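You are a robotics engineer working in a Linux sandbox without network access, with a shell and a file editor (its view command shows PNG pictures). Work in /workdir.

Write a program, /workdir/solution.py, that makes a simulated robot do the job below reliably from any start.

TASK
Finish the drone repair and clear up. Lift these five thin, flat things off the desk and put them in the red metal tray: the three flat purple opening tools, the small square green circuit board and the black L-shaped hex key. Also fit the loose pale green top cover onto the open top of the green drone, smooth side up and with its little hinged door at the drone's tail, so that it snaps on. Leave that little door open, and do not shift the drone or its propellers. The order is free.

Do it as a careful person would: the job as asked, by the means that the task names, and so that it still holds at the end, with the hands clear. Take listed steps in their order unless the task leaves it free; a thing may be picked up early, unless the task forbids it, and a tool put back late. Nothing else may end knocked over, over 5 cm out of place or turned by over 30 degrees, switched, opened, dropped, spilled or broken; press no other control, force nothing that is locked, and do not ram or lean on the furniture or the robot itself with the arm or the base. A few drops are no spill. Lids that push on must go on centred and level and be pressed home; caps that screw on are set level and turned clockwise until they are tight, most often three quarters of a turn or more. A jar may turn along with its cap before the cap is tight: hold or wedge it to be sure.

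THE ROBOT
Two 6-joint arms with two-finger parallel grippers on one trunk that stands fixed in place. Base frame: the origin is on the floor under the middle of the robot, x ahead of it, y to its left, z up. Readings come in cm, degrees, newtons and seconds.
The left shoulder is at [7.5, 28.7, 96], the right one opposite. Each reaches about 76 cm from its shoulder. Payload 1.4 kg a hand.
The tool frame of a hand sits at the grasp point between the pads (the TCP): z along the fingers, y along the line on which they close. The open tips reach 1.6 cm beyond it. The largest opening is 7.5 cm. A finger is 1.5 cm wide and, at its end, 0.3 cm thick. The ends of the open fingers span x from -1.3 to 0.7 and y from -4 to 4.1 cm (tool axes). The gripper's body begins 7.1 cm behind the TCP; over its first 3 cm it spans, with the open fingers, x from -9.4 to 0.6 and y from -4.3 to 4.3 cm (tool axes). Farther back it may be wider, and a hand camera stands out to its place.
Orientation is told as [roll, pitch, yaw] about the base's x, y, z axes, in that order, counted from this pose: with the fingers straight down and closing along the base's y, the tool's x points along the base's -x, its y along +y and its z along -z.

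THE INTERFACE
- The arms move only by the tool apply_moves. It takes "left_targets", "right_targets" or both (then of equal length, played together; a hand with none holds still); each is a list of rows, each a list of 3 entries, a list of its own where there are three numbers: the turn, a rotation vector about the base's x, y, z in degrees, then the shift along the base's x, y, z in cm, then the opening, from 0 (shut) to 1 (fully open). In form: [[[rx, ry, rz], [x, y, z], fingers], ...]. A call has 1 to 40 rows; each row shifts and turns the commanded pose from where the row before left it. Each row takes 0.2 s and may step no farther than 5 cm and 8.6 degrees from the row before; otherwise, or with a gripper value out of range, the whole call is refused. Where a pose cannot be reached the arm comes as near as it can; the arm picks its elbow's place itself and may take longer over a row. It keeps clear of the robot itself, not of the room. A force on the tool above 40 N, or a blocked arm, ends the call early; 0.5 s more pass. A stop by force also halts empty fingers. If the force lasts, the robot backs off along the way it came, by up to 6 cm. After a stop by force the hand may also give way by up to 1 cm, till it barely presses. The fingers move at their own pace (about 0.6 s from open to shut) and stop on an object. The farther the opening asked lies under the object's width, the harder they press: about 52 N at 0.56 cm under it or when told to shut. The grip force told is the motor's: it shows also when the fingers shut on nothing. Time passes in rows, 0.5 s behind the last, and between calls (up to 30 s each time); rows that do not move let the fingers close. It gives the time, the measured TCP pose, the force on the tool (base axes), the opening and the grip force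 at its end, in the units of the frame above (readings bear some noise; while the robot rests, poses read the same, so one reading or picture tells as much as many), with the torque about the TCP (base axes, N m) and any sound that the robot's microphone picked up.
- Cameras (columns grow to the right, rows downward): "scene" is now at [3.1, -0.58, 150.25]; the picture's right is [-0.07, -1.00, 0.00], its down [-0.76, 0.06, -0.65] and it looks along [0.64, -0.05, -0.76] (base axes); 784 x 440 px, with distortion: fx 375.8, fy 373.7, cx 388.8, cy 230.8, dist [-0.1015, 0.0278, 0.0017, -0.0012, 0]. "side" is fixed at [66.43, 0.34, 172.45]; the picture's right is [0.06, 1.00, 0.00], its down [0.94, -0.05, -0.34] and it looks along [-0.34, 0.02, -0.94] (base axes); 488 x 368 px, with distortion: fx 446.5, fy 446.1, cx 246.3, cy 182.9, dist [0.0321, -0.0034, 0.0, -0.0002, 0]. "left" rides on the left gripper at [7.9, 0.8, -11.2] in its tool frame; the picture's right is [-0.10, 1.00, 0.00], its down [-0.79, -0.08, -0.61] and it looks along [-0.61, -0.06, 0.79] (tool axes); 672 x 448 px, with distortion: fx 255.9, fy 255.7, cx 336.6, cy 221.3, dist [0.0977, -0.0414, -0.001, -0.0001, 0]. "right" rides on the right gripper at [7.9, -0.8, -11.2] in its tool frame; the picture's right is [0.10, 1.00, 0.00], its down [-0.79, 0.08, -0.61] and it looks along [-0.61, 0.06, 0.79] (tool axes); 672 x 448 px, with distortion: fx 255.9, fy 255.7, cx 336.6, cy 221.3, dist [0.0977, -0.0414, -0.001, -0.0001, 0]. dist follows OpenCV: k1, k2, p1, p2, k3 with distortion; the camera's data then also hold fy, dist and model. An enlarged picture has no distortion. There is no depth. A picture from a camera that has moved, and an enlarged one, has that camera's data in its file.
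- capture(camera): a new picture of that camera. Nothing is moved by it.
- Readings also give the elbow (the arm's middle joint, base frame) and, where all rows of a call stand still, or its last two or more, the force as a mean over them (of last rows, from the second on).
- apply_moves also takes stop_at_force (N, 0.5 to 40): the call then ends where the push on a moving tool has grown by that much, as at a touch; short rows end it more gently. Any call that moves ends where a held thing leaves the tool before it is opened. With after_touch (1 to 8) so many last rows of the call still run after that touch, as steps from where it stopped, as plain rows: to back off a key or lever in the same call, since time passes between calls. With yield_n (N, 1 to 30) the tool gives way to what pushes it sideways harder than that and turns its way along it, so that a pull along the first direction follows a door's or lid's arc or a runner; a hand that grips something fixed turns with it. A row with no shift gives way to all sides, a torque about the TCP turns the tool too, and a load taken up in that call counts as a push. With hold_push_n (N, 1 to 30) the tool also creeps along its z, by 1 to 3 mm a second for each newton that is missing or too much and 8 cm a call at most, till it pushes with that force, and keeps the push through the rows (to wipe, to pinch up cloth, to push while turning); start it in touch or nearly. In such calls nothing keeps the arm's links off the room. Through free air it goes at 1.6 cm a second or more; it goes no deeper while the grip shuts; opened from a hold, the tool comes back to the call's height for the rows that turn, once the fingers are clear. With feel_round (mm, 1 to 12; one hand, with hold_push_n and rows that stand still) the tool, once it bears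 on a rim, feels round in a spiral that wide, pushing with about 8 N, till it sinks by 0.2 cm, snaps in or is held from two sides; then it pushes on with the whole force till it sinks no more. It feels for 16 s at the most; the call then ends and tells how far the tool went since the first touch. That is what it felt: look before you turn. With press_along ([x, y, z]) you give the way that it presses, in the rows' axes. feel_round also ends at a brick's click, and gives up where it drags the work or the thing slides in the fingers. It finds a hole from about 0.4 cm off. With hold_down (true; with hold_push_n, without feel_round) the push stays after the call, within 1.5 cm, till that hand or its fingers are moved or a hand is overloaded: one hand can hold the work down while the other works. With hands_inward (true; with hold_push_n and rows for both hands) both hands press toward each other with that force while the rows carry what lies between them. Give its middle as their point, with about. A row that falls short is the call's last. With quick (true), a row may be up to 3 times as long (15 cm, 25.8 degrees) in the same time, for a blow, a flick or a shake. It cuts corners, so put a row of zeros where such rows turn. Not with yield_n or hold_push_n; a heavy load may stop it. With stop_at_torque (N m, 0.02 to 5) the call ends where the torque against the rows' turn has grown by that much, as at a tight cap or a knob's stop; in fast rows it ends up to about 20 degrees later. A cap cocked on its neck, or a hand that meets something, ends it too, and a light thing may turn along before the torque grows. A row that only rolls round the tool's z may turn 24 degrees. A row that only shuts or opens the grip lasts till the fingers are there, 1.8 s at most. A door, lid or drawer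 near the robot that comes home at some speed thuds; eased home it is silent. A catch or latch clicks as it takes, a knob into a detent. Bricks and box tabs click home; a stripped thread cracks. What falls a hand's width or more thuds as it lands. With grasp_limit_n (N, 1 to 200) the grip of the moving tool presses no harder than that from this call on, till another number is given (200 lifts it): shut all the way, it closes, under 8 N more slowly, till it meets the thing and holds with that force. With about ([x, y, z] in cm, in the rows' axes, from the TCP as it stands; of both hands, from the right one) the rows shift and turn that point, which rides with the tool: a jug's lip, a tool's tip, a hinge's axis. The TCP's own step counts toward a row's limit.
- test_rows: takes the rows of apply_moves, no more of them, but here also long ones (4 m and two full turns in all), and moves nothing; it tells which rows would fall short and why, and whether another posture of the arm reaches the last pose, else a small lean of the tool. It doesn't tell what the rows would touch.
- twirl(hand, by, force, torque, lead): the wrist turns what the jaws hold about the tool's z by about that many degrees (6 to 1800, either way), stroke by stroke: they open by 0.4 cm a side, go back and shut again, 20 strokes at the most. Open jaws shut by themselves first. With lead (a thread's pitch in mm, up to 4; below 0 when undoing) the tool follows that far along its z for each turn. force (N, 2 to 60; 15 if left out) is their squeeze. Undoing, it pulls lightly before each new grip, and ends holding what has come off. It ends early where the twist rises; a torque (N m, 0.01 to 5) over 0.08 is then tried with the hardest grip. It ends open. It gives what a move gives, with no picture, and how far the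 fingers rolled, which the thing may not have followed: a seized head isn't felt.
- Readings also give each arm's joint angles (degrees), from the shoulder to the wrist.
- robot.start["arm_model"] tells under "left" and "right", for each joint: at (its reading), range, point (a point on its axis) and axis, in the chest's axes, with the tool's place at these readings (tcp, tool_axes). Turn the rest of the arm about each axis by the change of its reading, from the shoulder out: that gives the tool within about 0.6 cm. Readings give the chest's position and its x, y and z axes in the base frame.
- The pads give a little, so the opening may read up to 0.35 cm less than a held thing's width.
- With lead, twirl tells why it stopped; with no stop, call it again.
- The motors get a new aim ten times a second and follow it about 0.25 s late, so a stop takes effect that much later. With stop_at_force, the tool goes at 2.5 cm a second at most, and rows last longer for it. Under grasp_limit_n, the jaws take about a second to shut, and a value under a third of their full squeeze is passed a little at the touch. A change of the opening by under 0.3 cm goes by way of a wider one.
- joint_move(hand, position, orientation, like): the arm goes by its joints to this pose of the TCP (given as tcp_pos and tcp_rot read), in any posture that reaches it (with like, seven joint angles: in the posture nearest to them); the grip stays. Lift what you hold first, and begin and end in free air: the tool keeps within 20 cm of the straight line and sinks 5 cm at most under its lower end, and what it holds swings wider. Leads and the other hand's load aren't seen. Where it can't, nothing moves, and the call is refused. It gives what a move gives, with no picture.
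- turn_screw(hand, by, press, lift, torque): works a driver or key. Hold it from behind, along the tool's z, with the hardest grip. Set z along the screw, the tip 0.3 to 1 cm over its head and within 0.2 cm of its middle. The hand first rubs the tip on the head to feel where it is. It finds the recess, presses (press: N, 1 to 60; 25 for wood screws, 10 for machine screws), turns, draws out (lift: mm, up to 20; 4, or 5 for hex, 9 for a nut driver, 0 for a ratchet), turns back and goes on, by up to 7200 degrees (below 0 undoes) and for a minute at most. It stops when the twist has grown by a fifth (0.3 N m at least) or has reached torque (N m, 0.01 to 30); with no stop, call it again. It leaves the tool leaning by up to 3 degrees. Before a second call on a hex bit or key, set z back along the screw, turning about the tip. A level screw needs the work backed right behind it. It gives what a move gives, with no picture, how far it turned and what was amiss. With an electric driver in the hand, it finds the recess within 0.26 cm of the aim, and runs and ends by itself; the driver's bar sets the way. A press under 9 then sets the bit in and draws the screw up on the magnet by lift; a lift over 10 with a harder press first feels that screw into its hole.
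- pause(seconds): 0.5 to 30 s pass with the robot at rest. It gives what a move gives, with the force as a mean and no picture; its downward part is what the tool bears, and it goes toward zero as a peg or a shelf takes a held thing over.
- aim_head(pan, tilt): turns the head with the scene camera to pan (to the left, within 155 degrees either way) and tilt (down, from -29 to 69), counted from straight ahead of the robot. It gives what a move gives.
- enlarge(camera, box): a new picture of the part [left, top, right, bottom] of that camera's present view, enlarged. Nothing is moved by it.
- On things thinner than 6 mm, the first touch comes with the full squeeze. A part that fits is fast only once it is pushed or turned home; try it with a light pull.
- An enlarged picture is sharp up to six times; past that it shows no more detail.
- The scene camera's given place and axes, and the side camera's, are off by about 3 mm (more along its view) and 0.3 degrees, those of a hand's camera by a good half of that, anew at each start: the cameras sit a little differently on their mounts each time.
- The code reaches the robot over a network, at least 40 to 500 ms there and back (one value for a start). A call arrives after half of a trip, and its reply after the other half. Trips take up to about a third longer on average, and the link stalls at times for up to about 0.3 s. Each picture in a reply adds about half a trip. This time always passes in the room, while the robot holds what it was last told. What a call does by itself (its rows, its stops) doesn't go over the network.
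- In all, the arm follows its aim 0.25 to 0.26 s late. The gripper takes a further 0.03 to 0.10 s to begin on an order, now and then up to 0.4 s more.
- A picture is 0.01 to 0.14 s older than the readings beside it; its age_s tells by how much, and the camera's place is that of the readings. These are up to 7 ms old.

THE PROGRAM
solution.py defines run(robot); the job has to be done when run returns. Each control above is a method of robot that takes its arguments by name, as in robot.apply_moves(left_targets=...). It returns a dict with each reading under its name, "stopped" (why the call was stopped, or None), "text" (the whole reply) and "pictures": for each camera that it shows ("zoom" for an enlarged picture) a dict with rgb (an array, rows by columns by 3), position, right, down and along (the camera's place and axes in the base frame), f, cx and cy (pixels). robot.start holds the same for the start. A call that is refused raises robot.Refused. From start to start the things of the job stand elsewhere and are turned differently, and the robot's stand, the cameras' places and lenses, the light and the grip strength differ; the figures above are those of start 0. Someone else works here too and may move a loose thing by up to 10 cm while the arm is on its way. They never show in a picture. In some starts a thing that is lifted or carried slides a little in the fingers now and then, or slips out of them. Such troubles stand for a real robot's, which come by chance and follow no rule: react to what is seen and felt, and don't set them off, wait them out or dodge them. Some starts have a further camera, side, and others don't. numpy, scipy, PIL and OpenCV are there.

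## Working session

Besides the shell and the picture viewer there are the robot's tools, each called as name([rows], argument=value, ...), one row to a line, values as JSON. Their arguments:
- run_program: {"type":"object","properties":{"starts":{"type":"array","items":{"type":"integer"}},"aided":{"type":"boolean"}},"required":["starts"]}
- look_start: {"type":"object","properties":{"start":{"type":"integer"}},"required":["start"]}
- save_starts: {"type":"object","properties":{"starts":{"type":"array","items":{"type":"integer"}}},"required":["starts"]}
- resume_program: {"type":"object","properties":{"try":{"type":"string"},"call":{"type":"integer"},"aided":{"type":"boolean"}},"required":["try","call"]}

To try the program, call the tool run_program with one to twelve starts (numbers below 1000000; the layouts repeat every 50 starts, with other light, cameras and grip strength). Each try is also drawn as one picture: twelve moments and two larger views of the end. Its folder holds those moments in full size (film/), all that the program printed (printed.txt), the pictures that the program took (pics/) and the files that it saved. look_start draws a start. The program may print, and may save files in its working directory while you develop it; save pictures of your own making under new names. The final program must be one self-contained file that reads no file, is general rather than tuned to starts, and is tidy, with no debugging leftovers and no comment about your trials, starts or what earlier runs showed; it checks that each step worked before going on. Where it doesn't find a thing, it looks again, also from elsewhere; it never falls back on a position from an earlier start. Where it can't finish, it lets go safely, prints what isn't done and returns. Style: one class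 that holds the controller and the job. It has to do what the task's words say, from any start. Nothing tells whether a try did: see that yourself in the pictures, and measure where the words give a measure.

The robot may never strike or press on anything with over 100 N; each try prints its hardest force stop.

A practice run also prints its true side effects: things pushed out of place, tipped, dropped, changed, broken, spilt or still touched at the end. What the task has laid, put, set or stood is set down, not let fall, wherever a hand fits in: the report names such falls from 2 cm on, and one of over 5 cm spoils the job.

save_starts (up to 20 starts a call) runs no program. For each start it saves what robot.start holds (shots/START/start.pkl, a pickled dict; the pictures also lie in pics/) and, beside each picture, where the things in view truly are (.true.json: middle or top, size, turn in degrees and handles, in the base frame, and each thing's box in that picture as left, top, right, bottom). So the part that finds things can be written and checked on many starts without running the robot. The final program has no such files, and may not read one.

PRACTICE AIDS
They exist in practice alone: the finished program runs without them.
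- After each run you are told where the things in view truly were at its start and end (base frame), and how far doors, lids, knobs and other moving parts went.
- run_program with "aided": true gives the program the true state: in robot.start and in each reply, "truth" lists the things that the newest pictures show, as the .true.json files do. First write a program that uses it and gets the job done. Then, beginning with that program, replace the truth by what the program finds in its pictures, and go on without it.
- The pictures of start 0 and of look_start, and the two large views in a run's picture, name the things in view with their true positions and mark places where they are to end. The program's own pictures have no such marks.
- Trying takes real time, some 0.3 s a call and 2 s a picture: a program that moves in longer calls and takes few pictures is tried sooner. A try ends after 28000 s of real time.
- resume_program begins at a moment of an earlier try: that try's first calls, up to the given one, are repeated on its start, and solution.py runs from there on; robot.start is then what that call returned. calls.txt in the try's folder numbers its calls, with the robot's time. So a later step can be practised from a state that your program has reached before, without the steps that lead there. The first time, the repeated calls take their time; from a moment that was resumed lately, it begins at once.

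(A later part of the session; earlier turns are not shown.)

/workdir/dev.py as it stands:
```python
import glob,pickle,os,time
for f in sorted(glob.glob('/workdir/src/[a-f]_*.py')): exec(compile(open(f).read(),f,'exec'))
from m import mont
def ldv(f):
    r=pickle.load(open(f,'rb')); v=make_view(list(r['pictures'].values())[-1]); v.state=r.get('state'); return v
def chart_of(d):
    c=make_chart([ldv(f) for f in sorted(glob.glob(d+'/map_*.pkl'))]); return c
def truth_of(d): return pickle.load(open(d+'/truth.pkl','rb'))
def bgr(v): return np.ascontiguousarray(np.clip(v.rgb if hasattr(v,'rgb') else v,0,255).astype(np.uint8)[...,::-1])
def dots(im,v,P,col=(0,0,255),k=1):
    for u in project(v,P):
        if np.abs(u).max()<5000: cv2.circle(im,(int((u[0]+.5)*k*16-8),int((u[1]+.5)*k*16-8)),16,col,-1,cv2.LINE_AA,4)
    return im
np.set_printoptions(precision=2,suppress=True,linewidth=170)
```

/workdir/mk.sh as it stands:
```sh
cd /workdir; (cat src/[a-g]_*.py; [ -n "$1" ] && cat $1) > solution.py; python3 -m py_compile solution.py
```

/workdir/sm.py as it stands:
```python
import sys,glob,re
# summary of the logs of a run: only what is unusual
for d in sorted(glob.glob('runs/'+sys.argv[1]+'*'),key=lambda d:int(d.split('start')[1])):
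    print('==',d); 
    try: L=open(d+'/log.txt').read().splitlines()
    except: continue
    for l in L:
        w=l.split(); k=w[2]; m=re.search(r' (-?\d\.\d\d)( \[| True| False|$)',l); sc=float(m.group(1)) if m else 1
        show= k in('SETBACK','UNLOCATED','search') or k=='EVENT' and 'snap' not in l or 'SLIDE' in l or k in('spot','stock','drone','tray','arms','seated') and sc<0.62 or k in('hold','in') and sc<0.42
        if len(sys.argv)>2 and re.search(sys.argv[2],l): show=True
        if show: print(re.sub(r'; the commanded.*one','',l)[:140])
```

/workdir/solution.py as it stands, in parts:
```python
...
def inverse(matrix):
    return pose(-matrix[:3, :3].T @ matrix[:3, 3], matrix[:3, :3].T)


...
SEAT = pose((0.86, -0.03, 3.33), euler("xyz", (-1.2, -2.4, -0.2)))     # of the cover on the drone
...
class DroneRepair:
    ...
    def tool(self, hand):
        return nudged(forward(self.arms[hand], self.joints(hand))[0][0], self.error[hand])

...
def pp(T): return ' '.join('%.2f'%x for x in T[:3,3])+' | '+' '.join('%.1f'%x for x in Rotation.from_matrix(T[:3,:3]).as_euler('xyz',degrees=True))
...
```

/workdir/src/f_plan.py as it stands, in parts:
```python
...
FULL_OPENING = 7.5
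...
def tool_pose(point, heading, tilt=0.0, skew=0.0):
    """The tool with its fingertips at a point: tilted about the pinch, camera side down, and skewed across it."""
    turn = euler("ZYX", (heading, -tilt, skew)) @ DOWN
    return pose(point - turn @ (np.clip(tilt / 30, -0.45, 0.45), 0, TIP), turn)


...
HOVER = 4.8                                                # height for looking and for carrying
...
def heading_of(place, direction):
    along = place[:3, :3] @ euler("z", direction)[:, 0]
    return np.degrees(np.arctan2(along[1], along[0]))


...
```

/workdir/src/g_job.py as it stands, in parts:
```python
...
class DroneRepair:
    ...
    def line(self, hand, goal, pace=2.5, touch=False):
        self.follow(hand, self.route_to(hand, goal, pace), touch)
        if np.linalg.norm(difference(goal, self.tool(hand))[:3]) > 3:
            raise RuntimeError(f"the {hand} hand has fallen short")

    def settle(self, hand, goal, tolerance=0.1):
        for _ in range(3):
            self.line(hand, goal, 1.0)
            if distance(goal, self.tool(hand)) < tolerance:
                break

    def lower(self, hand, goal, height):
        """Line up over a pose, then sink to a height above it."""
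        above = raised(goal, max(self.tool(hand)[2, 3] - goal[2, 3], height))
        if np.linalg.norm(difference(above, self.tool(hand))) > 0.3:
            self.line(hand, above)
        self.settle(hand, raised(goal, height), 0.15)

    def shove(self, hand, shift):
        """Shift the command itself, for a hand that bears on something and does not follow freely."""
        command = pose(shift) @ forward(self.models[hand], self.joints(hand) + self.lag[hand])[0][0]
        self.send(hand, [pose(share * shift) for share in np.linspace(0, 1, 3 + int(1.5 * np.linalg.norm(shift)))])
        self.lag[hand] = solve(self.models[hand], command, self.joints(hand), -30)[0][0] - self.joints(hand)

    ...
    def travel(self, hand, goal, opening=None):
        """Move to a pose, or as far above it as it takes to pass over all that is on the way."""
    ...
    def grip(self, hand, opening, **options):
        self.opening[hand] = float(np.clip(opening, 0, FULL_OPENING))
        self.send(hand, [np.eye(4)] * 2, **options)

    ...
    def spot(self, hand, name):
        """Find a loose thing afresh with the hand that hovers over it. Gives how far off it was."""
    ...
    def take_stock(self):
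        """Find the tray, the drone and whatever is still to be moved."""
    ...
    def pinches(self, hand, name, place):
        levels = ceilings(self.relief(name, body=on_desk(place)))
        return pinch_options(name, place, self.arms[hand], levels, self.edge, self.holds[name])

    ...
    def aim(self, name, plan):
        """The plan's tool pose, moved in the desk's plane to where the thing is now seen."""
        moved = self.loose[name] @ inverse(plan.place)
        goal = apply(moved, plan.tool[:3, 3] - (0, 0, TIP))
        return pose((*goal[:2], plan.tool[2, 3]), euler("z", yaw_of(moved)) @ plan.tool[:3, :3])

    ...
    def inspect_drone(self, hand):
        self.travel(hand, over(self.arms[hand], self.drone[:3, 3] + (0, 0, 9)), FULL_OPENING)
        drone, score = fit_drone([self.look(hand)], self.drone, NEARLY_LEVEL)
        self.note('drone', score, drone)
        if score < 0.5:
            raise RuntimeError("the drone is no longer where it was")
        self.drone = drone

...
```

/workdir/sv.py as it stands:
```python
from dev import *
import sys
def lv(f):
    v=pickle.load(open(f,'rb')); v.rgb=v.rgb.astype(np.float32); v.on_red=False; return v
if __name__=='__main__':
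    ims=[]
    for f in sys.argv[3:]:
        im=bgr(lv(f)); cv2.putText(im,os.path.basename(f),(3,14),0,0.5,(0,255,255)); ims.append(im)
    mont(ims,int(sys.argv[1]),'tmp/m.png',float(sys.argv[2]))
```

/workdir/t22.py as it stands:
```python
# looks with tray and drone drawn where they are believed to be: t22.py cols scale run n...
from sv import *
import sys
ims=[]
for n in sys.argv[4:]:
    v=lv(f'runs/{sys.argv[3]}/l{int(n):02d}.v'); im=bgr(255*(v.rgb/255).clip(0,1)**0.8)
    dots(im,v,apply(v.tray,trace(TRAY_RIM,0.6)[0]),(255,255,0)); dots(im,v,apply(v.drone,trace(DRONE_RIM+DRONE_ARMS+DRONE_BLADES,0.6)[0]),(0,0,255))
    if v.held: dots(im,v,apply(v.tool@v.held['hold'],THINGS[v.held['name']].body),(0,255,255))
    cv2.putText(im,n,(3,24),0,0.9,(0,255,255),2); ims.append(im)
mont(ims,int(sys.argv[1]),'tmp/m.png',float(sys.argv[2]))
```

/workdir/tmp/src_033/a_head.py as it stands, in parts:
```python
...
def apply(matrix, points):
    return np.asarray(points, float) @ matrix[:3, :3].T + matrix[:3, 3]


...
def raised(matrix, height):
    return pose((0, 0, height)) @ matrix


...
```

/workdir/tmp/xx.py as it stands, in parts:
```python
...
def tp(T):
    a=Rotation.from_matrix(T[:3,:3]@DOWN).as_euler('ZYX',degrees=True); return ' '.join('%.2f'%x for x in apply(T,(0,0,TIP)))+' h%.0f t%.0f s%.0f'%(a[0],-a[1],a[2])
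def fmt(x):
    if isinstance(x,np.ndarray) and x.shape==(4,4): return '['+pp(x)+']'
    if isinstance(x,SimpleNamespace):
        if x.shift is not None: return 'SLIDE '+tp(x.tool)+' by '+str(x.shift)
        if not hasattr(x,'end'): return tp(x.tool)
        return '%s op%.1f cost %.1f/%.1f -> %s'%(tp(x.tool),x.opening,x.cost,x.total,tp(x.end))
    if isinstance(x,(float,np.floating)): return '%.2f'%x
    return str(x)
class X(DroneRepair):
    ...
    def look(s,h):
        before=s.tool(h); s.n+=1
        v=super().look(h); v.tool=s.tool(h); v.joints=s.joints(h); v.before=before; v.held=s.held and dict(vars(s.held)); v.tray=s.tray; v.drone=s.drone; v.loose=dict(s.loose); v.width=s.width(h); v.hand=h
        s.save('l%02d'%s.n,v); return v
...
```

run_program(starts=[20,27,39,32,26,28])

```text
start 20: the program ran to its end; ended at 1034 s after 581 calls; force stops 0; side effects: none; picture: runs/034_start20/film.png
truly, at the start (base frame, cm): hex key middle [43.6, -26.7, 75.2], turned 79.0 degrees; red battery tray top [56.4, -0.6, 75.2], turned 78.0 degrees; wide opening wedge middle [51.0, -15.6, 75.2], turned -28.0 degrees; pry tool middle [59.7, -17.8, 75.2], turned -106.0 degrees; steel case opener middle [61.8, -25.9, 75.2], turned 134.0 degrees; spare motor board middle [42.5, -35.8, 75.1], turned 103.0 degrees; camera drone middle [44.7, 16.6, 77.0], turned 89.0 degrees; front left motor middle [40.6, 7.6, 79.5], turned to -0.0 degrees (shut 0.0, open 360.0); front left first propeller blade middle [41.9, 9.4, 80.0], turned to 0.0 degrees (shut 0.0, open 360.0); front left second propeller blade middle [42.0, 10.3, 80.2], turned to 0.0 degrees (shut 0.0, open 360.0); front left drone arm middle [41.1, 8.9, 78.1], turned to 0.0 degrees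 (shut 0.0, open 100.0); drone camera middle [38.3, 16.2, 77.1], turned to 0.0 degrees (shut 0.0, open -85.0); front right first propeller blade middle [37.7, 24.6, 80.1], turned to -0.0 degrees (shut 0.0, open 360.0); front right motor middle [40.2, 25.2, 79.5], turned to 0.0 degrees (shut 0.0, open 360.0); front right drone arm middle [40.8, 23.8, 78.1], turned to 0.0 degrees (shut 0.0, open 100.0); front right second propeller blade middle [39.6, 28.3, 80.1], turned to -0.0 degrees (shut 0.0, open 360.0)
truly, at the end (base frame, cm): hex key middle [56.0, -0.3, 75.4], turned -165.0 degrees; red battery tray top [56.4, -0.6, 75.2], turned 78.0 degrees; wide opening wedge middle [57.3, -0.7, 75.4], turned -77.0 degrees; pry tool middle [57.3, -2.3, 75.4], turned 102.0 degrees; steel case opener middle [54.7, 1.8, 75.6], turned 108.0 degrees; spare motor board middle [54.7, -0.1, 76.1], turned 114.0 degrees; camera drone middle [43.5, 18.7, 77.0], turned 100.0 degrees; front right second propeller blade middle [36.1, 29.1, 80.1], turned to 4.0 degrees (shut 0.0, open 360.0); screw of the front right second propeller blade middle [36.8, 26.6, 80.2], turned 98.0 degrees; front right first propeller blade middle [35.2, 25.1, 80.1], turned to 0.2 degrees (shut 0.0, open 360.0); screw of the front right first propeller blade middle [37.5, 26.0, 80.2], turned 98.0 degrees; front right motor middle [37.5, 26.2, 79.5], turned to 1.6 degrees (shut 0.0, open 360.0); front right drone arm middle [38.3, 25.0, 78.1], turned to 0.0 degrees (shut 0.0, open 100.0); rear right first propeller blade middle [47.1, 30.1, 78.0], turned to 67.9 degrees (shut 0.0, open 360.0); screw of the rear right first propeller blade middle [49.7, 29.2, 78.1], turned 3.0 degrees; drone camera middle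 [37.3, 17.0, 77.1], turned to 0.6 degrees (shut 0.0, open -85.0)
truly, parts that move: front left motor turns from 0 (shut) to 360 (open) degrees: -0 at the start, -1 to -0 on the way, -1 at the end; front left first propeller blade turns from 0 (shut) to 360 (open) degrees: 0 at the start, 0 to 9 on the way, 8.1 at the end; front left second propeller blade turns from 0 (shut) to 360 (open) degrees: 0 at the start, 0 to 10.8 on the way, 9.8 at the end; front left drone arm turns from 0 (shut) to 100 (open) degrees: 0 at the start, 0 to 0.3 on the way, -0 at the end; drone camera turns from 0 (shut) to -85 (open) degrees: 0 at the start, 0 to 0.6 on the way, 0.6 at the end; front right first propeller blade turns from 0 (shut) to 360 (open) degrees: -0 at the start, -0 to 1.2 on the way, 0.2 at the end; front right motor turns from 0 (shut) to 360 (open) degrees: 0 at the start, 0 to 1.7 on the way, 1.6 at the end; front right drone arm turns from 0 (shut) to 100 (open) degrees: 0 at the start, 0 to 0.1 on the way, 0 at the end
Setback: the cover is no longer where it was
Setback: the drone is no longer where it was
Setback: the cover has not snapped on
Setback: there is no way to get at the cover
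Setback: there is no way to get at the cover
Setback: there is no way to get at the cover
Not done: the cover is not on the drone.
snapped False t 1029.5 cpu 204

start 27: the program ran to its end; ended at 465 s after 228 calls; force stops 0; side effects: none; picture: runs/034_start27/film.png
truly, at the start (base frame, cm): hex key middle [49.8, -23.7, 75.2], turned -3.0 degrees; red battery tray top [50.9, -9.2, 75.2], turned -155.0 degrees; wide opening wedge middle [61.4, -9.1, 75.2], turned -174.0 degrees; pry tool middle [63.0, -20.1, 75.2], turned 7.0 degrees; steel case opener middle [51.2, -28.4, 75.2], turned 66.0 degrees; spare motor board middle [44.3, -32.7, 75.1], turned -97.0 degrees; camera drone middle [52.6, 8.1, 77.0], turned -30.0 degrees; rear left motor middle [40.5, 4.7, 77.4], turned to 0.0 degrees (shut 0.0, open 360.0); rear left first propeller blade middle [43.2, 4.2, 78.0], turned to 0.0 degrees (shut 0.0, open 360.0); chipped propeller blade middle [42.4, 2.4, 78.1], turned to -0.0 degrees (shut 0.0, open 360.0); rear left drone arm middle [42.9, 4.9, 76.5], turned to 0.0 degrees (shut 0.0, open 100.0); front left first propeller blade middle [47.7, 14.1, 80.0], turned to 0.0 degrees (shut 0.0, open 360.0); front left second propeller blade middle [48.5, 13.5, 80.2], turned to 0.0 degrees (shut 0.0, open 360.0); front left motor middle [46.7, 16.1, 79.5], turned to -0.0 degrees (shut 0.0, open 360.0); front left drone arm middle [47.7, 15.0, 78.1], turned to 0.0 degrees (shut 0.0, open 100.0); drone camera middle [55.4, 13.9, 77.1], turned to 0.0 degrees (shut 0.0, open -85.0)
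truly, at the end (base frame, cm): hex key middle [51.5, -7.5, 75.4], turned -54.0 degrees; red battery tray top [50.9, -9.2, 75.2], turned -155.0 degrees; wide opening wedge middle [48.1, -11.2, 75.5], turned 44.0 degrees; pry tool middle [53.1, -8.9, 75.7], turned -172.0 degrees; steel case opener middle [50.3, -10.2, 75.6], turned -141.0 degrees; spare motor board middle [49.8, -8.4, 76.0], turned -66.0 degrees; camera drone middle [52.4, 8.1, 77.0], turned -32.0 degrees
truly, parts that move: rear left motor turns from 0 (shut) to 360 (open) degrees: 0 at the start, 0 to 0 on the way, 0 at the end; rear left first propeller blade turns from 0 (shut) to 360 (open) degrees: 0 at the start, 0 to 0 on the way, 0 at the end; chipped propeller blade turns from 0 (shut) to 360 (open) degrees: -0 at the start, -0 to -0 on the way, -0 at the end; rear left drone arm turns from 0 (shut) to 100 (open) degrees: 0 at the start, 0 to 0 on the way, 0 at the end; front left first propeller blade turns from 0 (shut) to 360 (open) degrees: 0 at the start, -0.4 to 0.1 on the way, 0.1 at the end; front left second propeller blade turns from 0 (shut) to 360 (open) degrees: 0 at the start, -0.3 to 0.6 on the way, 0.6 at the end; front left motor turns from 0 (shut) to 360 (open) degrees: -0 at the start, -0 to -0 on the way, 0 at the end; front left drone arm turns from 0 (shut) to 100 (open) degrees: 0 at the start, 0 to 0.1 on the way, 0 at the end
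Done: the five things are in the tray and the cover is on the drone.
snapped True t 464.9 cpu 125

start 39: the program ran to its end; ended at 525 s after 268 calls; force stops 0; side effects: none; picture: runs/034_start39/film.png
truly, at the start (base frame, cm): hex key middle [45.5, -22.8, 75.2], turned -98.0 degrees; red battery tray top [51.5, 2.2, 75.2], turned 90.0 degrees; wide opening wedge middle [61.2, 4.2, 75.2], turned 4.0 degrees; pry tool middle [57.9, -11.7, 75.2], turned 111.0 degrees; steel case opener middle [42.6, -12.8, 75.2], turned 10.0 degrees; spare motor board middle [59.5, -20.1, 75.1], turned -106.0 degrees; camera drone middle [47.8, 17.7, 77.0], turned 132.0 degrees; front right first propeller blade middle [37.2, 18.9, 80.1], turned to -0.0 degrees (shut 0.0, open 360.0); front right second propeller blade middle [36.2, 22.9, 80.1], turned to -0.0 degrees (shut 0.0, open 360.0); front right motor middle [38.7, 21.0, 79.5], turned to 0.0 degrees (shut 0.0, open 360.0); front right drone arm middle [40.0, 20.3, 78.1], turned to 0.0 degrees (shut 0.0, open 100.0); drone camera middle [43.4, 13.0, 77.1], turned to 0.0 degrees (shut 0.0, open -85.0); front left second propeller blade middle [50.0, 11.2, 80.2], turned to 0.0 degrees (shut 0.0, open 360.0); front left first propeller blade middle [50.6, 10.4, 80.0], turned to 0.0 degrees (shut 0.0, open 360.0); rear right first propeller blade middle [45.6, 28.2, 78.0], turned to 0.0 degrees (shut 0.0, open 360.0); front left motor middle [50.9, 8.2, 79.5], turned to -0.0 degrees (shut 0.0, open 360.0)
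truly, at the end (base frame, cm): hex key middle [50.6, 3.1, 75.4], turned 24.0 degrees; red battery tray top [51.6, 2.2, 75.2], turned 90.0 degrees; wide opening wedge middle [61.2, 4.2, 75.2], turned 4.0 degrees; pry tool middle [50.0, 3.7, 75.4], turned 121.0 degrees; steel case opener middle [51.0, 2.8, 75.8], turned 122.0 degrees; spare motor board middle [55.0, 1.4, 75.6], turned -96.0 degrees; camera drone middle [47.9, 17.7, 77.0], turned 131.0 degrees; front right second propeller blade middle [36.3, 22.9, 80.1], turned to 1.1 degrees (shut 0.0, open 360.0); rear right second propeller blade middle [45.7, 32.5, 78.0], turned to 0.8 degrees (shut 0.0, open 360.0); screw of the front right second propeller blade middle [38.0, 21.0, 80.2], turned 128.0 degrees; screw of the front right first propeller blade middle [39.0, 20.9, 80.2], turned 128.0 degrees; front right motor middle [38.8, 21.0, 79.5], turned to 0.0 degrees (shut 0.0, open 360.0); front right first propeller blade middle [37.4, 18.9, 80.1], turned to -0.0 degrees (shut 0.0, open 360.0); screw of the rear right second propeller blade middle [47.1, 30.2, 78.1], turned 128.0 degrees; rear right first propeller blade middle [45.8, 28.2, 78.0], turned to -0.6 degrees (shut 0.0, open 360.0); screw of the rear right first propeller blade middle [48.0, 29.9, 78.1], turned 128.0 degrees
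truly, parts that move: front right first propeller blade turns from 0 (shut) to 360 (open) degrees: -0 at the start, -0 to -0 on the way, -0 at the end; front right second propeller blade turns from 0 (shut) to 360 (open) degrees: -0 at the start, -0 to 1.1 on the way, 1.1 at the end; front right motor turns from 0 (shut) to 360 (open) degrees: 0 at the start, 0 to 0 on the way, 0 at the end; front right drone arm turns from 0 (shut) to 100 (open) degrees: 0 at the start, 0 to 0.1 on the way, 0.1 at the end; drone camera turns from 0 (shut) to -85 (open) degrees: 0 at the start, 0 to 0 on the way, 0 at the end; front left second propeller blade turns from 0 (shut) to 360 (open) degrees: 0 at the start, 0 to 0.2 on the way, 0.2 at the end; front left first propeller blade turns from 0 (shut) to 360 (open) degrees: 0 at the start, 0 to 0.1 on the way, 0.1 at the end; rear right first propeller blade turns from 0 (shut) to 360 (open) degrees: 0 at the start, -0.6 to 0 on the way, -0.6 at the end
Setback: the wedge is no longer where it was
Setback: the wedge is no longer where it was
Setback: the wedge is no longer where it was
Setback: the wedge is no longer where it was
Setback: the wedge is no longer where it was
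Setback: the wedge is no longer where it was
Not done: the wedge is not in the tray.
snapped True t 521.5 cpu 169

start 32: the program ran to its end; ended at 494 s after 228 calls; force stops 0; side effects: none; picture: runs/034_start32/film.png
truly, at the start (base frame, cm): hex key middle [37.8, -12.6, 75.2], turned -107.0 degrees; red battery tray top [51.5, 5.9, 75.2], turned -159.0 degrees; wide opening wedge middle [54.5, -8.6, 75.2], turned -131.0 degrees; pry tool middle [51.7, -14.6, 75.2], turned 86.0 degrees; steel case opener middle [50.3, -28.8, 75.2], turned 62.0 degrees; spare motor board middle [37.2, -30.3, 75.1], turned -91.0 degrees; camera drone middle [48.5, 20.6, 77.1], turned -99.0 degrees; rear right second propeller blade middle [38.4, 9.5, 78.2], turned to -0.2 degrees (shut 0.0, open 360.0); rear right motor middle [39.0, 12.7, 77.5], turned to -0.0 degrees (shut 0.0, open 360.0); rear right first propeller blade middle [41.7, 12.3, 78.2], turned to 0.5 degrees (shut 0.0, open 360.0); rear right drone arm middle [40.6, 14.6, 76.6], turned to -0.0 degrees (shut 0.0, open 100.0); chipped propeller blade middle [39.5, 28.2, 78.0], turned to -0.2 degrees (shut 0.0, open 360.0); front right second propeller blade middle [51.8, 8.4, 80.4], turned to -0.4 degrees (shut 0.0, open 360.0); front right motor middle [51.7, 11.5, 79.7], turned to 0.1 degrees (shut 0.0, open 360.0); rear left first propeller blade middle [41.5, 28.1, 77.9], turned to 0.1 degrees (shut 0.0, open 360.0); front right drone arm middle [51.3, 12.9, 78.3], turned to 0.0 degrees (shut 0.0, open 100.0)
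truly, at the end (base frame, cm): hex key middle [50.6, 5.9, 75.4], turned -91.0 degrees; red battery tray top [51.5, 5.8, 75.2], turned -159.0 degrees; wide opening wedge middle [53.7, 2.6, 75.5], turned -89.0 degrees; pry tool middle [52.3, 4.3, 75.8], turned 145.0 degrees; steel case opener middle [53.7, 3.2, 76.0], turned 116.0 degrees; spare motor board middle [50.9, 2.7, 76.7], turned -66.0 degrees; camera drone middle [48.4, 20.6, 77.1], turned -99.0 degrees; screw of the rear left first propeller blade middle [41.7, 31.0, 78.0], turned -103.0 degrees; chipped propeller blade middle [39.5, 28.2, 78.0], turned to -0.2 degrees (shut 0.0, open 360.0); rear left first propeller blade middle [41.5, 28.1, 77.9], turned to 0.1 degrees (shut 0.0, open 360.0); rear left drone arm middle [42.1, 28.7, 76.5], turned to 0.0 degrees (shut 0.0, open 100.0); battery door middle [42.3, 21.7, 79.5], turned to 0.1 degrees (shut 75.0, open 0.0); front left first propeller blade middle [52.3, 27.5, 80.0], turned to -0.1 degrees (shut 0.0, open 360.0); front left second propeller blade middle [52.0, 26.5, 80.2], turned to -0.3 degrees (shut 0.0, open 360.0); screw of the front left first propeller blade middle [54.0, 29.5, 80.1], turned -103.0 degrees; front left motor middle [53.8, 29.0, 79.5], turned to 0.0 degrees (shut 0.0, open 360.0)
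truly, parts that move: rear right second propeller blade turns from 0 (shut) to 360 (open) degrees: -0.2 at the start, -0.2 to -0.2 on the way, -0.2 at the end; rear right motor turns from 0 (shut) to 360 (open) degrees: -0 at the start, -0 to -0 on the way, -0 at the end; rear right first propeller blade turns from 0 (shut) to 360 (open) degrees: 0.5 at the start, 0.5 to 0.5 on the way, 0.5 at the end; rear right drone arm turns from 0 (shut) to 100 (open) degrees: -0 at the start, -0 to -0 on the way, -0 at the end; chipped propeller blade turns from 0 (shut) to 360 (open) degrees: -0.2 at the start, -0.2 to -0.2 on the way, -0.2 at the end; front right second propeller blade turns from 0 (shut) to 360 (open) degrees: -0.4 at the start, -0.4 to -0.3 on the way, -0.3 at the end; front right motor turns from 0 (shut) to 360 (open) degrees: 0.1 at the start, 0.1 to 0.1 on the way, 0.1 at the end; rear left first propeller blade turns from 0 (shut) to 360 (open) degrees: 0.1 at the start, 0.1 to 0.1 on the way, 0.1 at the end
Done: the five things are in the tray and the cover is on the drone.
snapped True t 493.7 cpu 112

start 26: the program ran to its end; ended at 685 s after 317 calls; force stops 0; side effects: none; picture: runs/034_start26/film.png
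truly, at the start (base frame, cm): hex key middle [42.7, -11.8, 75.2], turned 161.0 degrees; red battery tray top [46.5, 2.2, 75.2], turned 90.0 degrees; wide opening wedge middle [59.2, -11.8, 75.2], turned -179.0 degrees; pry tool middle [46.3, -22.0, 75.2], turned -154.0 degrees; steel case opener middle [52.7, -26.6, 75.2], turned 81.0 degrees; spare motor board middle [54.2, -18.1, 75.1], turned 72.0 degrees; camera drone middle [46.9, 15.8, 77.1], turned -106.0 degrees; rear right second propeller blade middle [35.5, 6.0, 78.2], turned to -0.2 degrees (shut 0.0, open 360.0); rear right motor middle [36.6, 9.1, 77.5], turned to 0.5 degrees (shut 0.0, open 360.0); rear right first propeller blade middle [39.2, 8.6, 78.1], turned to 4.3 degrees (shut 0.0, open 360.0); rear right drone arm middle [38.3, 10.8, 76.6], turned to 0.0 degrees (shut 0.0, open 100.0); front right second propeller blade middle [48.7, 3.3, 80.3], turned to -0.3 degrees (shut 0.0, open 360.0); front right motor middle [49.0, 6.4, 79.7], turned to 0.1 degrees (shut 0.0, open 360.0); chipped propeller blade middle [38.9, 24.4, 78.0], turned to -0.0 degrees (shut 0.0, open 360.0); front right drone arm middle [48.8, 7.8, 78.3], turned to 0.0 degrees (shut 0.0, open 100.0); red battery tray middle [46.5, 2.2, 76.7], turned 90.0 degrees
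truly, at the end (base frame, cm): hex key middle [46.1, -1.1, 75.5], turned 168.0 degrees; red battery tray top [46.5, 2.2, 75.2], turned 90.0 degrees; wide opening wedge middle [44.5, 2.4, 76.3], turned -155.0 degrees; pry tool middle [44.9, 0.6, 75.4], turned -126.0 degrees; steel case opener middle [43.9, 2.6, 75.6], turned 175.0 degrees; spare motor board middle [44.2, 2.2, 76.0], turned 0.0 degrees; camera drone middle [46.9, 15.8, 77.1], turned -106.0 degrees; screw of the rear left first propeller blade middle [41.4, 26.9, 78.0], turned -109.0 degrees; chipped propeller blade middle [38.9, 24.4, 78.0], turned to -0.1 degrees (shut 0.0, open 360.0); rear left first propeller blade middle [40.8, 24.1, 77.9], turned to 0.2 degrees (shut 0.0, open 360.0); rear left drone arm middle [41.5, 24.6, 76.5], turned to 0.0 degrees (shut 0.0, open 100.0); battery door middle [40.9, 17.6, 79.5], turned to 0.1 degrees (shut 75.0, open 0.0); front left first propeller blade middle [51.5, 22.1, 80.0], turned to 0.0 degrees (shut 0.0, open 360.0); front left second propeller blade middle [51.1, 21.2, 80.2], turned to 0.2 degrees (shut 0.0, open 360.0); screw of the front left first propeller blade middle [53.5, 23.9, 80.1], turned -109.0 degrees; front left motor middle [53.2, 23.5, 79.5], turned to -0.0 degrees (shut 0.0, open 360.0)
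truly, parts that move: rear right second propeller blade turns from 0 (shut) to 360 (open) degrees: -0.2 at the start, -0.2 to -0.2 on the way, -0.2 at the end; rear right motor turns from 0 (shut) to 360 (open) degrees: 0.5 at the start, 0.5 to 0.5 on the way, 0.5 at the end; rear right first propeller blade turns from 0 (shut) to 360 (open) degrees: 4.3 at the start, 4.3 to 4.3 on the way, 4.3 at the end; rear right drone arm turns from 0 (shut) to 100 (open) degrees: 0 at the start, 0 to 0 on the way, -0 at the end; front right second propeller blade turns from 0 (shut) to 360 (open) degrees: -0.3 at the start, -0.3 to -0.3 on the way, -0.3 at the end; front right motor turns from 0 (shut) to 360 (open) degrees: 0.1 at the start, 0.1 to 0.1 on the way, 0.1 at the end; chipped propeller blade turns from 0 (shut) to 360 (open) degrees: -0 at the start, -0.1 to -0 on the way, -0.1 at the end; front right drone arm turns from 0 (shut) to 100 (open) degrees: 0 at the start, 0 to 0.1 on the way, 0.1 at the end
Setback: the hex key is no longer where it was
Done: the five things are in the tray and the cover is on the drone.
snapped True t 684.9 cpu 173

start 28: the program ran to its end; ended at 450 s after 227 calls; force stops 0; side effects: none; picture: runs/034_start28/film.png
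truly, at the start (base frame, cm): hex key middle [44.9, -14.9, 75.2], turned -170.0 degrees; red battery tray top [49.2, -2.5, 75.2], turned 163.0 degrees; wide opening wedge middle [46.0, -11.0, 75.2], turned 88.0 degrees; pry tool middle [57.8, -19.2, 75.2], turned -161.0 degrees; steel case opener middle [53.0, -30.8, 75.2], turned -24.0 degrees; spare motor board middle [42.3, -29.0, 75.1], turned 19.0 degrees; camera drone middle [44.5, 14.9, 77.0], turned -103.0 degrees; rear right motor middle [34.6, 7.7, 77.4], turned to 0.0 degrees (shut 0.0, open 360.0); rear right second propeller blade middle [33.7, 4.5, 78.0], turned to -0.0 degrees (shut 0.0, open 360.0); rear right first propeller blade middle [37.2, 7.0, 78.0], turned to 0.0 degrees (shut 0.0, open 360.0); rear right drone arm middle [36.2, 9.4, 76.5], turned to 0.0 degrees (shut 0.0, open 100.0); chipped propeller blade middle [36.1, 23.0, 78.1], turned to -0.0 degrees (shut 0.0, open 360.0); rear left first propeller blade middle [38.1, 22.8, 78.0], turned to 0.0 degrees (shut 0.0, open 360.0); front right motor middle [47.1, 5.6, 79.5], turned to 0.0 degrees (shut 0.0, open 360.0); front right second propeller blade middle [47.0, 2.4, 80.1], turned to -0.0 degrees (shut 0.0, open 360.0); front right drone arm middle [46.9, 7.0, 78.1], turned to 0.0 degrees (shut 0.0, open 100.0)
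truly, at the end (base frame, cm): hex key middle [50.6, -3.0, 75.4], turned -102.0 degrees; red battery tray top [49.2, -2.5, 75.2], turned 163.0 degrees; wide opening wedge middle [48.3, -6.0, 76.1], turned 84.0 degrees; pry tool middle [51.0, -2.0, 75.4], turned -20.0 degrees; steel case opener middle [48.4, -4.5, 75.9], turned -103.0 degrees; spare motor board middle [50.2, -1.7, 75.9], turned 68.0 degrees; camera drone middle [44.5, 14.9, 77.0], turned -103.0 degrees; chipped propeller blade middle [36.1, 23.1, 78.1], turned to 0.2 degrees (shut 0.0, open 360.0); rear left first propeller blade middle [38.1, 22.9, 78.0], turned to 0.1 degrees (shut 0.0, open 360.0); rear left drone arm middle [38.7, 23.4, 76.5], turned to 0.0 degrees (shut 0.0, open 100.0); battery door middle [38.4, 16.4, 79.5], turned to 0.1 degrees (shut 75.0, open 0.0); front left first propeller blade middle [48.8, 21.4, 80.0], turned to 0.1 degrees (shut 0.0, open 360.0); screw of the front left first propeller blade middle [50.7, 23.3, 80.1], turned -107.0 degrees; front left second propeller blade middle [48.5, 20.5, 80.2], turned to 0.1 degrees (shut 0.0, open 360.0); front left motor middle [50.4, 22.9, 79.5], turned to 0.0 degrees (shut 0.0, open 360.0); screw of the front left second propeller blade middle [50.7, 22.3, 80.3], turned -107.0 degrees
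truly, parts that move: rear right motor turns from 0 (shut) to 360 (open) degrees: 0 at the start, 0 to 0 on the way, 0 at the end; rear right second propeller blade turns from 0 (shut) to 360 (open) degrees: -0 at the start, -0 to -0 on the way, -0 at the end; rear right first propeller blade turns from 0 (shut) to 360 (open) degrees: 0 at the start, 0 to 0 on the way, 0 at the end; rear right drone arm turns from 0 (shut) to 100 (open) degrees: 0 at the start, 0 to 0 on the way, 0 at the end; chipped propeller blade turns from 0 (shut) to 360 (open) degrees: -0 at the start, -0 to 0.2 on the way, 0.2 at the end; rear left first propeller blade turns from 0 (shut) to 360 (open) degrees: 0 at the start, 0 to 0.1 on the way, 0.1 at the end; front right motor turns from 0 (shut) to 360 (open) degrees: 0 at the start, 0 to 0 on the way, 0 at the end; front right second propeller blade turns from 0 (shut) to 360 (open) degrees: -0 at the start, -0 to -0 on the way, -0 at the end
Done: the five things are in the tray and the cover is on the drone.
snapped True t 449.5 cpu 113
```

```bash
cd /workdir; python3 sm.py 034_start20 "cover|drag|drone" | cut -c1-165 | head -32; python3 sm.py 034_start39 "wedge" | head -12;  python3 sm.py 034_start27 "cover|seated|drone|down|drag"; python3 sm.py 034_start26 "key"
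```

```text
== runs/034_start20
   6 L00 stock drone 0.97 [45.23 16.80 75.01 | -0.1 0.3 -178.4]
   6 L00 stock cover 0.84 [52.78 30.45 75.00 | -0.0 0.0 -87.7]
 338 L38 drone 0.87 [45.22 16.83 75.03 | -0.1 -0.2 -178.2]
 338 L38 plan cover left SLIDE 52.03 34.23 76.30 h92 t-0 s0 by [-6.5  11.26  0.  ]
 348 L39 spot cover 0.90 [52.78 30.43 75.09 | 0.1 0.1 -88.0]
 356 L40 spot cover 0.92 [52.76 30.44 75.05 | 1.3 -0.2 -88.1]
 368 L40 drag [-6.5  11.26  0.  ] [-6.32 11.07 -0.  ] 51.80 34.26 76.57 h92 t-0 s0 -> 45.56 45.23 75.36 h91 t-4 s-3 lag [-1.42  0.36  1.39 -
 372 L41 spot cover 0.02 [46.43 41.50 75.04 | 1.3 -0.2 -88.1]
 372 L41 SETBACK the cover is no longer where it was
 382 L41 stock cover 0.76 [51.28 33.38 75.00 | -0.0 0.1 -87.8]
 399 L42 drone 0.92 [45.19 17.93 75.01 | -0.2 -0.0 -174.9]
 399 L42 plan cover left SLIDE 50.53 37.15 76.31 h2 t-0 s0 by [-4.5   7.79  0.  ]
 406 L43 spot cover 0.67 [51.27 33.40 75.01 | -0.3 -0.0 -87.7]
 413 L44 spot cover 0.63 [51.27 33.38 75.06 | 0.4 -0.8 -87.9]
 427 L44 drag [-4.5   7.79  0.  ] [-4.3   8.69 -0.  ] 50.48 37.25 76.60 h2 t-0 s0 -> 46.31 45.91 75.92 h2 t5 s-1 lag [-0.84  1.73  1.76  1.0
 431 L45 spot cover 0.88 [47.92 37.88 75.07 | -0.0 -0.0 -94.0]
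 431 L45 plan cover left 48.40 39.05 75.07 h86 t-0 s0 op7.2 cost 1.0/3.2 -> 45.56 17.57 78.28 h5 t-2 s1
 438 L46 spot cover 0.91 [47.95 37.83 75.03 | 0.0 0.2 -94.5]
 446 L47 spot cover 0.85 [47.95 37.83 74.97 | 0.2 0.5 -94.5]
 451 L47 touch cover [48.26 39.08 76.87 | 180.0 -0.3 -94.4]
 453 L47 shut cover 5.42 [48.51 39.03 76.83 | -179.5 -0.3 -94.3]
 453 L48 hold cover 0.78 [-0.16 -0.05 -0.22 | 0.8 -0.6 -0.5]
 456 L49 hold cover 0.85 [0.07 0.02 -0.03 | -1.2 0.8 0.3]
 464 L50 hold cover 0.68 [0.07 0.03 -0.03 | -0.5 -1.0 1.8]
 464 L50 arms 0.02
 464 L50 SETBACK the drone is no longer where it was
 489 L51 stock cover 0.78 [47.71 37.94 75.00 | -0.0 0.0 -95.2]
 506 L52 drone 0.84 [44.19 18.91 75.00 | -0.1 -0.1 -167.1]
 506 L52 plan cover left SLIDE 48.24 39.39 76.30 h-5 t-0 s0 by [-2.33  8.69  0.  ]
 513 L53 spot cover 0.95 [47.71 37.95 75.04 | 0.7 0.3 -95.1]
 524 L54 spot cover 0.99 [47.72 37.93 75.08 | 1.9 -1.0 -95.4]
== runs/034_start39
   5 L00 stock wedge 1.16 [60.95 3.70 75.00 | 180.0 0.0 91.3]
 122 L13 hold pry tool 0.02 [0.02 0.47 0.00 | -0.0 0.0 -0.8]
 185 L21 hold case opener 0.34 [-0.07 -0.34 -0.01 | -0.4 -0.0 2.3]
 230 L27 tray 0.51 [0.79 -0.02 0.01 | 0.0 0.1 -0.1]
 237 L28 tray 0.57 [0.23 0.02 -0.03 | 0.0 0.0 -0.6]
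 262 L30 plan wedge left SLIDE 61.27 5.92 75.55 h31 t20 s-24 by [1.04 3.86 0.  ]
 271 L31 spot wedge 0.95 [60.97 3.80 75.00 | 180.0 0.0 91.2]
 280 L32 spot wedge 0.11 [61.06 4.32 75.00 | 180.0 0.0 93.5]
 280 L32 SETBACK the wedge is no longer where it was
 291 L32 stock wedge 1.19 [60.99 3.70 75.00 | 180.0 0.0 91.7]
 371 L41 plan wedge right SLIDE 61.39 1.51 75.62 h-28 t30 s24 by [ -0. -13.   0.]
== runs/034_start27
   8 L00 stock drone 0.96 [52.37 7.85 74.99 | 0.2 0.2 62.8]
   8 L00 stock cover 0.71 [51.91 24.79 74.99 | -0.0 -0.1 -87.4]
 168 L21 hold board 0.32 [0.05 0.63 0.00 | -0.0 -0.0 2.5]
 177 L22 plan wedge right SLIDE 60.90 -11.67 75.52 h-90 t-15 s12 by [ -3.36 -12.56   0.  ]
 216 L24 drag [ -3.36 -12.56   0.  ] [ -3.23 -12.68  -0.  ] 61.35 -10.96 75.05 h-89 t-15 s13 -> 58.15 -23.56 74.98 h-88 t-18 s14 lag [-0.69 
 277 L32 plan pry tool right SLIDE 64.08 -19.94 75.22 h12 t30 s-0 by [-11.26  -6.5    0.  ]
 311 L34 drag [-11.26  -6.5    0.  ] [-10.94  -6.62   0.  ] 64.14 -19.80 75.24 h12 t30 s0 -> 53.34 -26.37 75.52 h13 t37 s0 lag [-0.68  0.88 
 389 L44 drone 0.92 [52.50 7.81 74.83 | 0.1 0.6 62.3]
 389 L44 plan cover left 52.25 26.00 75.00 h93 t-0 s0 op7.2 cost 1.0/6.6 -> 52.03 7.72 78.11 h-118 t-2 s1
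 397 L45 spot cover 0.92 [51.84 24.84 74.80 | 0.1 0.1 -87.9]
 402 L46 spot cover 0.85 [51.84 24.85 74.83 | -0.7 -0.0 -87.9]
 409 L46 touch cover [51.92 25.97 76.74 | 179.2 0.0 -88.1]
 411 L46 shut cover 5.39 [52.16 25.98 76.67 | 179.9 -0.1 -88.1]
 411 L47 hold cover 0.84 [0.19 -0.11 -0.09 | -2.1 -1.7 0.3]
 414 L48 hold cover 0.85 [-0.00 0.01 -0.06 | -0.2 0.0 0.1]
 428 L49 hold cover 0.73 [-0.03 0.02 -0.00 | -0.1 0.1 0.7]
 435 L50 hold cover 0.71 [0.14 0.10 0.15 | 0.4 -2.1 0.2]
 443 L50 down False [-0.   -0.04 -0.03]
 444 L50 down False [ 0.03 -0.1  -0.05]
 445 L50 down False [ 0.02 -0.09 -0.07]
 446 L50 down True [ 0.04 -0.04 -0.16]
 456 L51 seated 0.62 True [0.07 0.15 0.18 | 0.1 -0.2 -3.4]
 456 L52 seated 0.59 True [0.09 0.11 0.00 | 0.2 -1.3 -2.5]
== runs/034_start26
   9 L00 stock hex key 0.78 [43.40 -10.57 75.00 | 0.0 0.0 161.5]
  41 L01 plan hex key right 43.67 -10.66 75.00 h-19 t-0 s0 op2.3 cost 1.2/2.3 -> 45.55 0.29 75.20 h150 t-0 s0
  46 L02 spot hex key 0.73 [49.28 -12.97 75.00 | 0.0 0.0 157.4]
  46 L02 plan hex key right 49.83 -13.20 75.06 h-23 t10 s0 op2.3 cost 1.3/3.4 -> 44.42 1.48 75.98 h135 t-0 s0
  53 L03 spot hex key 0.17 [50.08 -13.47 75.00 | 0.0 0.0 160.5]
  53 L03 SETBACK the hex key is no longer where it was
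  62 L03 stock hex key 0.82 [52.57 -14.37 75.00 | 0.0 0.0 158.2]
 240 L22 hold board 0.04 [0.57 -0.36 -0.01 | -0.0 0.1 -5.9]
 249 L23 hold board 0.17 [-0.41 0.49 0.00 | 0.0 -0.0 4.1]
 264 L24 plan wedge right SLIDE 59.38 -9.47 75.52 h-93 t-15 s12 by [-3.   5.2  0. ]
 308 L27 plan wedge right SLIDE 58.44 -3.77 75.40 h-91 t-0 s24 by [-1.77 -1.77  0.  ]
 344 L30 plan wedge right SLIDE 57.70 -6.22 75.52 h-90 t-15 s12 by [-1.77 -1.77  0.  ]
 379 L33 plan wedge right SLIDE 57.89 -9.45 75.62 h-0 t30 s-0 by [-2.17 -1.25  0.  ]
 416 L36 plan wedge right SLIDE 57.11 -8.25 75.62 h1 t30 s0 by [-2.5  0.   0. ]
 560 L53 arms 0.58
 609 L57 plan hex key right 51.92 -14.11 75.15 h-22 t20 s-0 op2.3 cost 1.6/6.5 -> 45.95 0.10 77.15 h-15 t30 s-0
 625 L58 spot hex key 0.72 [52.57 -14.32 75.00 | 0.0 0.0 159.3]
 634 L59 spot hex key 0.88 [52.58 -14.37 75.00 | 0.0 0.0 158.3]
 643 L59 touch hex key [51.39 -13.91 76.68 | 179.7 20.3 157.9]
 645 L59 shut hex key 0.49 [51.44 -14.02 76.68 | 179.8 20.6 158.1]
 645 L60 hold hex key 0.92 [-0.03 0.04 -0.00 | 0.0 0.0 -0.2]
 648 L61 hold hex key 0.85 [0.08 -0.15 0.00 | -0.0 -0.0 1.0]
 654 L62 hold hex key 0.89 [-0.02 0.14 -0.00 | 0.5 0.0 -3.2]
 663 L63 hold hex key 0.82 [0.02 0.04 0.00 | -0.4 -0.0 1.9]
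 678 L64 in tray hex key 0.59 [0.32 0.33 -1.45 | 178.5 -10.0 8.0]
```

```bash
cd /workdir && python3 t23.py 034_start27 48 49 50 51; cat > t47.py <<'EOF'
# held cover relative to the seat
exec(open('/workdir/solution.py').read())
from sv import lv
import sys
for n in sys.argv[2:]:
    v=lv(f'runs/{sys.argv[1]}/l{int(n):02d}.v'); print(n,pp(inverse(v.drone@SEAT)@v.tool@v.held['hold']))
EOF
python3 t47.py 034_start27 49 50; python3 t22.py 3 0.66 034_start20 38 39 40 41 43 45
```

```text
48 51.84 26.13 79.55 h92 t-0 s2 j [-0.85 53.6  65.68 64.91 89.88 90.34] corr [-0.   -0.06 -0.09  0.06  0.08 -0.03]
49 51.48 7.44 82.74 h-118 t0 s2 j [ 30.51  66.12  34.04  80.73  89.99 -88.98] corr [-0.61 -0.23 -0.22 -0.37  0.17  0.13]
50 52.23 7.23 80.21 h-120 t-0 s3 j [ 30.18  66.42  39.25  73.93  90.41 -90.52] corr [-0.09 -0.21 -0.03  0.03  0.09 -0.31]
51 53.77 8.23 83.75 h-25 t20 s1 j [23.89 56.69 49.85 56.53 90.81 -1.63] corr [ 0.32 -0.07  0.15  0.26 -0.21 -0.16]
49 -0.26 0.15 4.40 | -2.9 0.3 -0.2
50 -0.22 -0.59 1.87 | -4.2 0.0 -0.9
```

View /workdir/tmp/m.png

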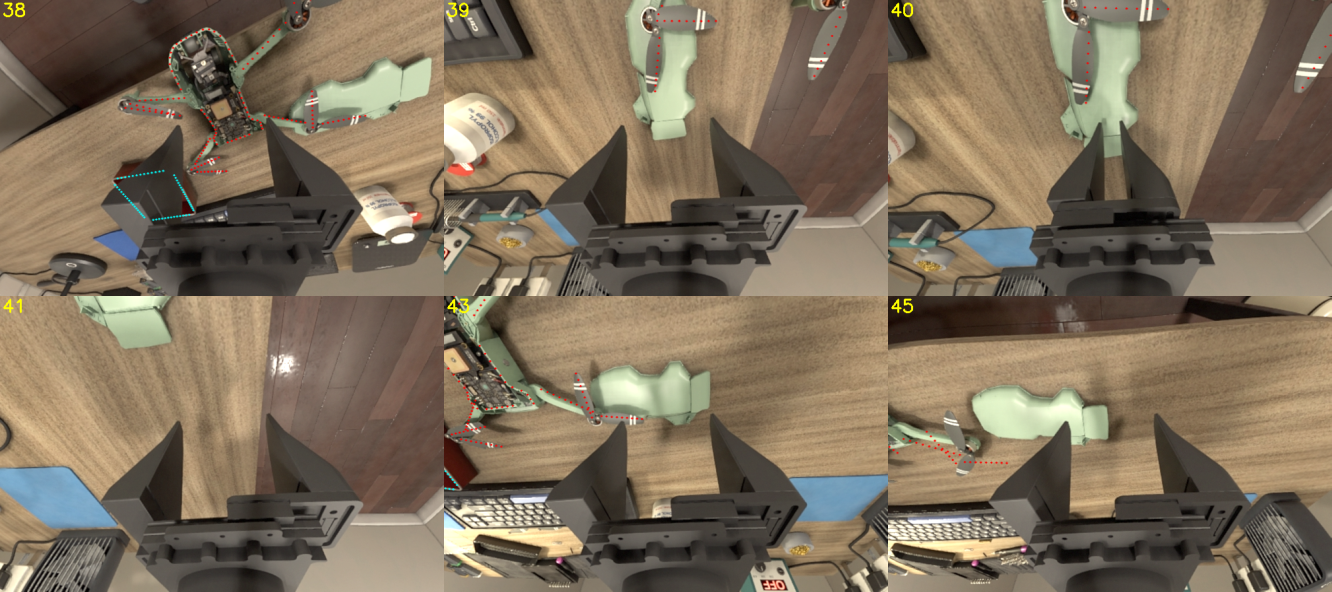

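```bash
cd /workdir && cat > x17.py <<'EOF'


def run(robot):
    s=X(robot); s.take_stock(); name='cover'; hand='left'
    def tr(tag):
        r=robot.capture(camera='scene'); T={x['name']:x for x in r['truth']}
        print(tag,[(n,T[n]['centre'],T[n].get('yaw',T[n].get('now')),T[n].get('tilt')) for n in ('camera drone','battery door','rear right motor') if n in T],tp(s.tool(hand)))
    s.inspect_drone(hand); place=s.loose[name]
    print('pinches',[fmt(o)+' %.1f'%o.cost for o in s.pinches(hand,name,place)[:4]])
    tr('start')
    tool=tool_pose(apply(place,(-3.8,-0.6,1.3)),heading_of(place,0)+180,0)
    plan=SimpleNamespace(tool=tool,place=place)
    s.travel(hand,raised(tool,HOVER),FULL_OPENING); s.spot(hand,name); s.grip(hand,1.5); s.lower(hand,s.aim(name,plan),2); s.spot(hand,name)
    goal=s.aim(name,plan); s.settle(hand,raised(goal,1))
    for d in (0.2,-0.3,-0.8,-1.3):
        s.line(hand,raised(goal,d),0.5,touch=True); s.look(hand); tr('press %.1f L%d'%(d,s.n))
    for k in range(4):
        s.shove(hand,-place[:3,0]*1.0); s.look(hand); tr('drag L%d'%s.n)
EOF
cat xdbg.py x17.py > tmp/xx.py; sh mk.sh tmp/xx.py
```

```text
(no output)
```

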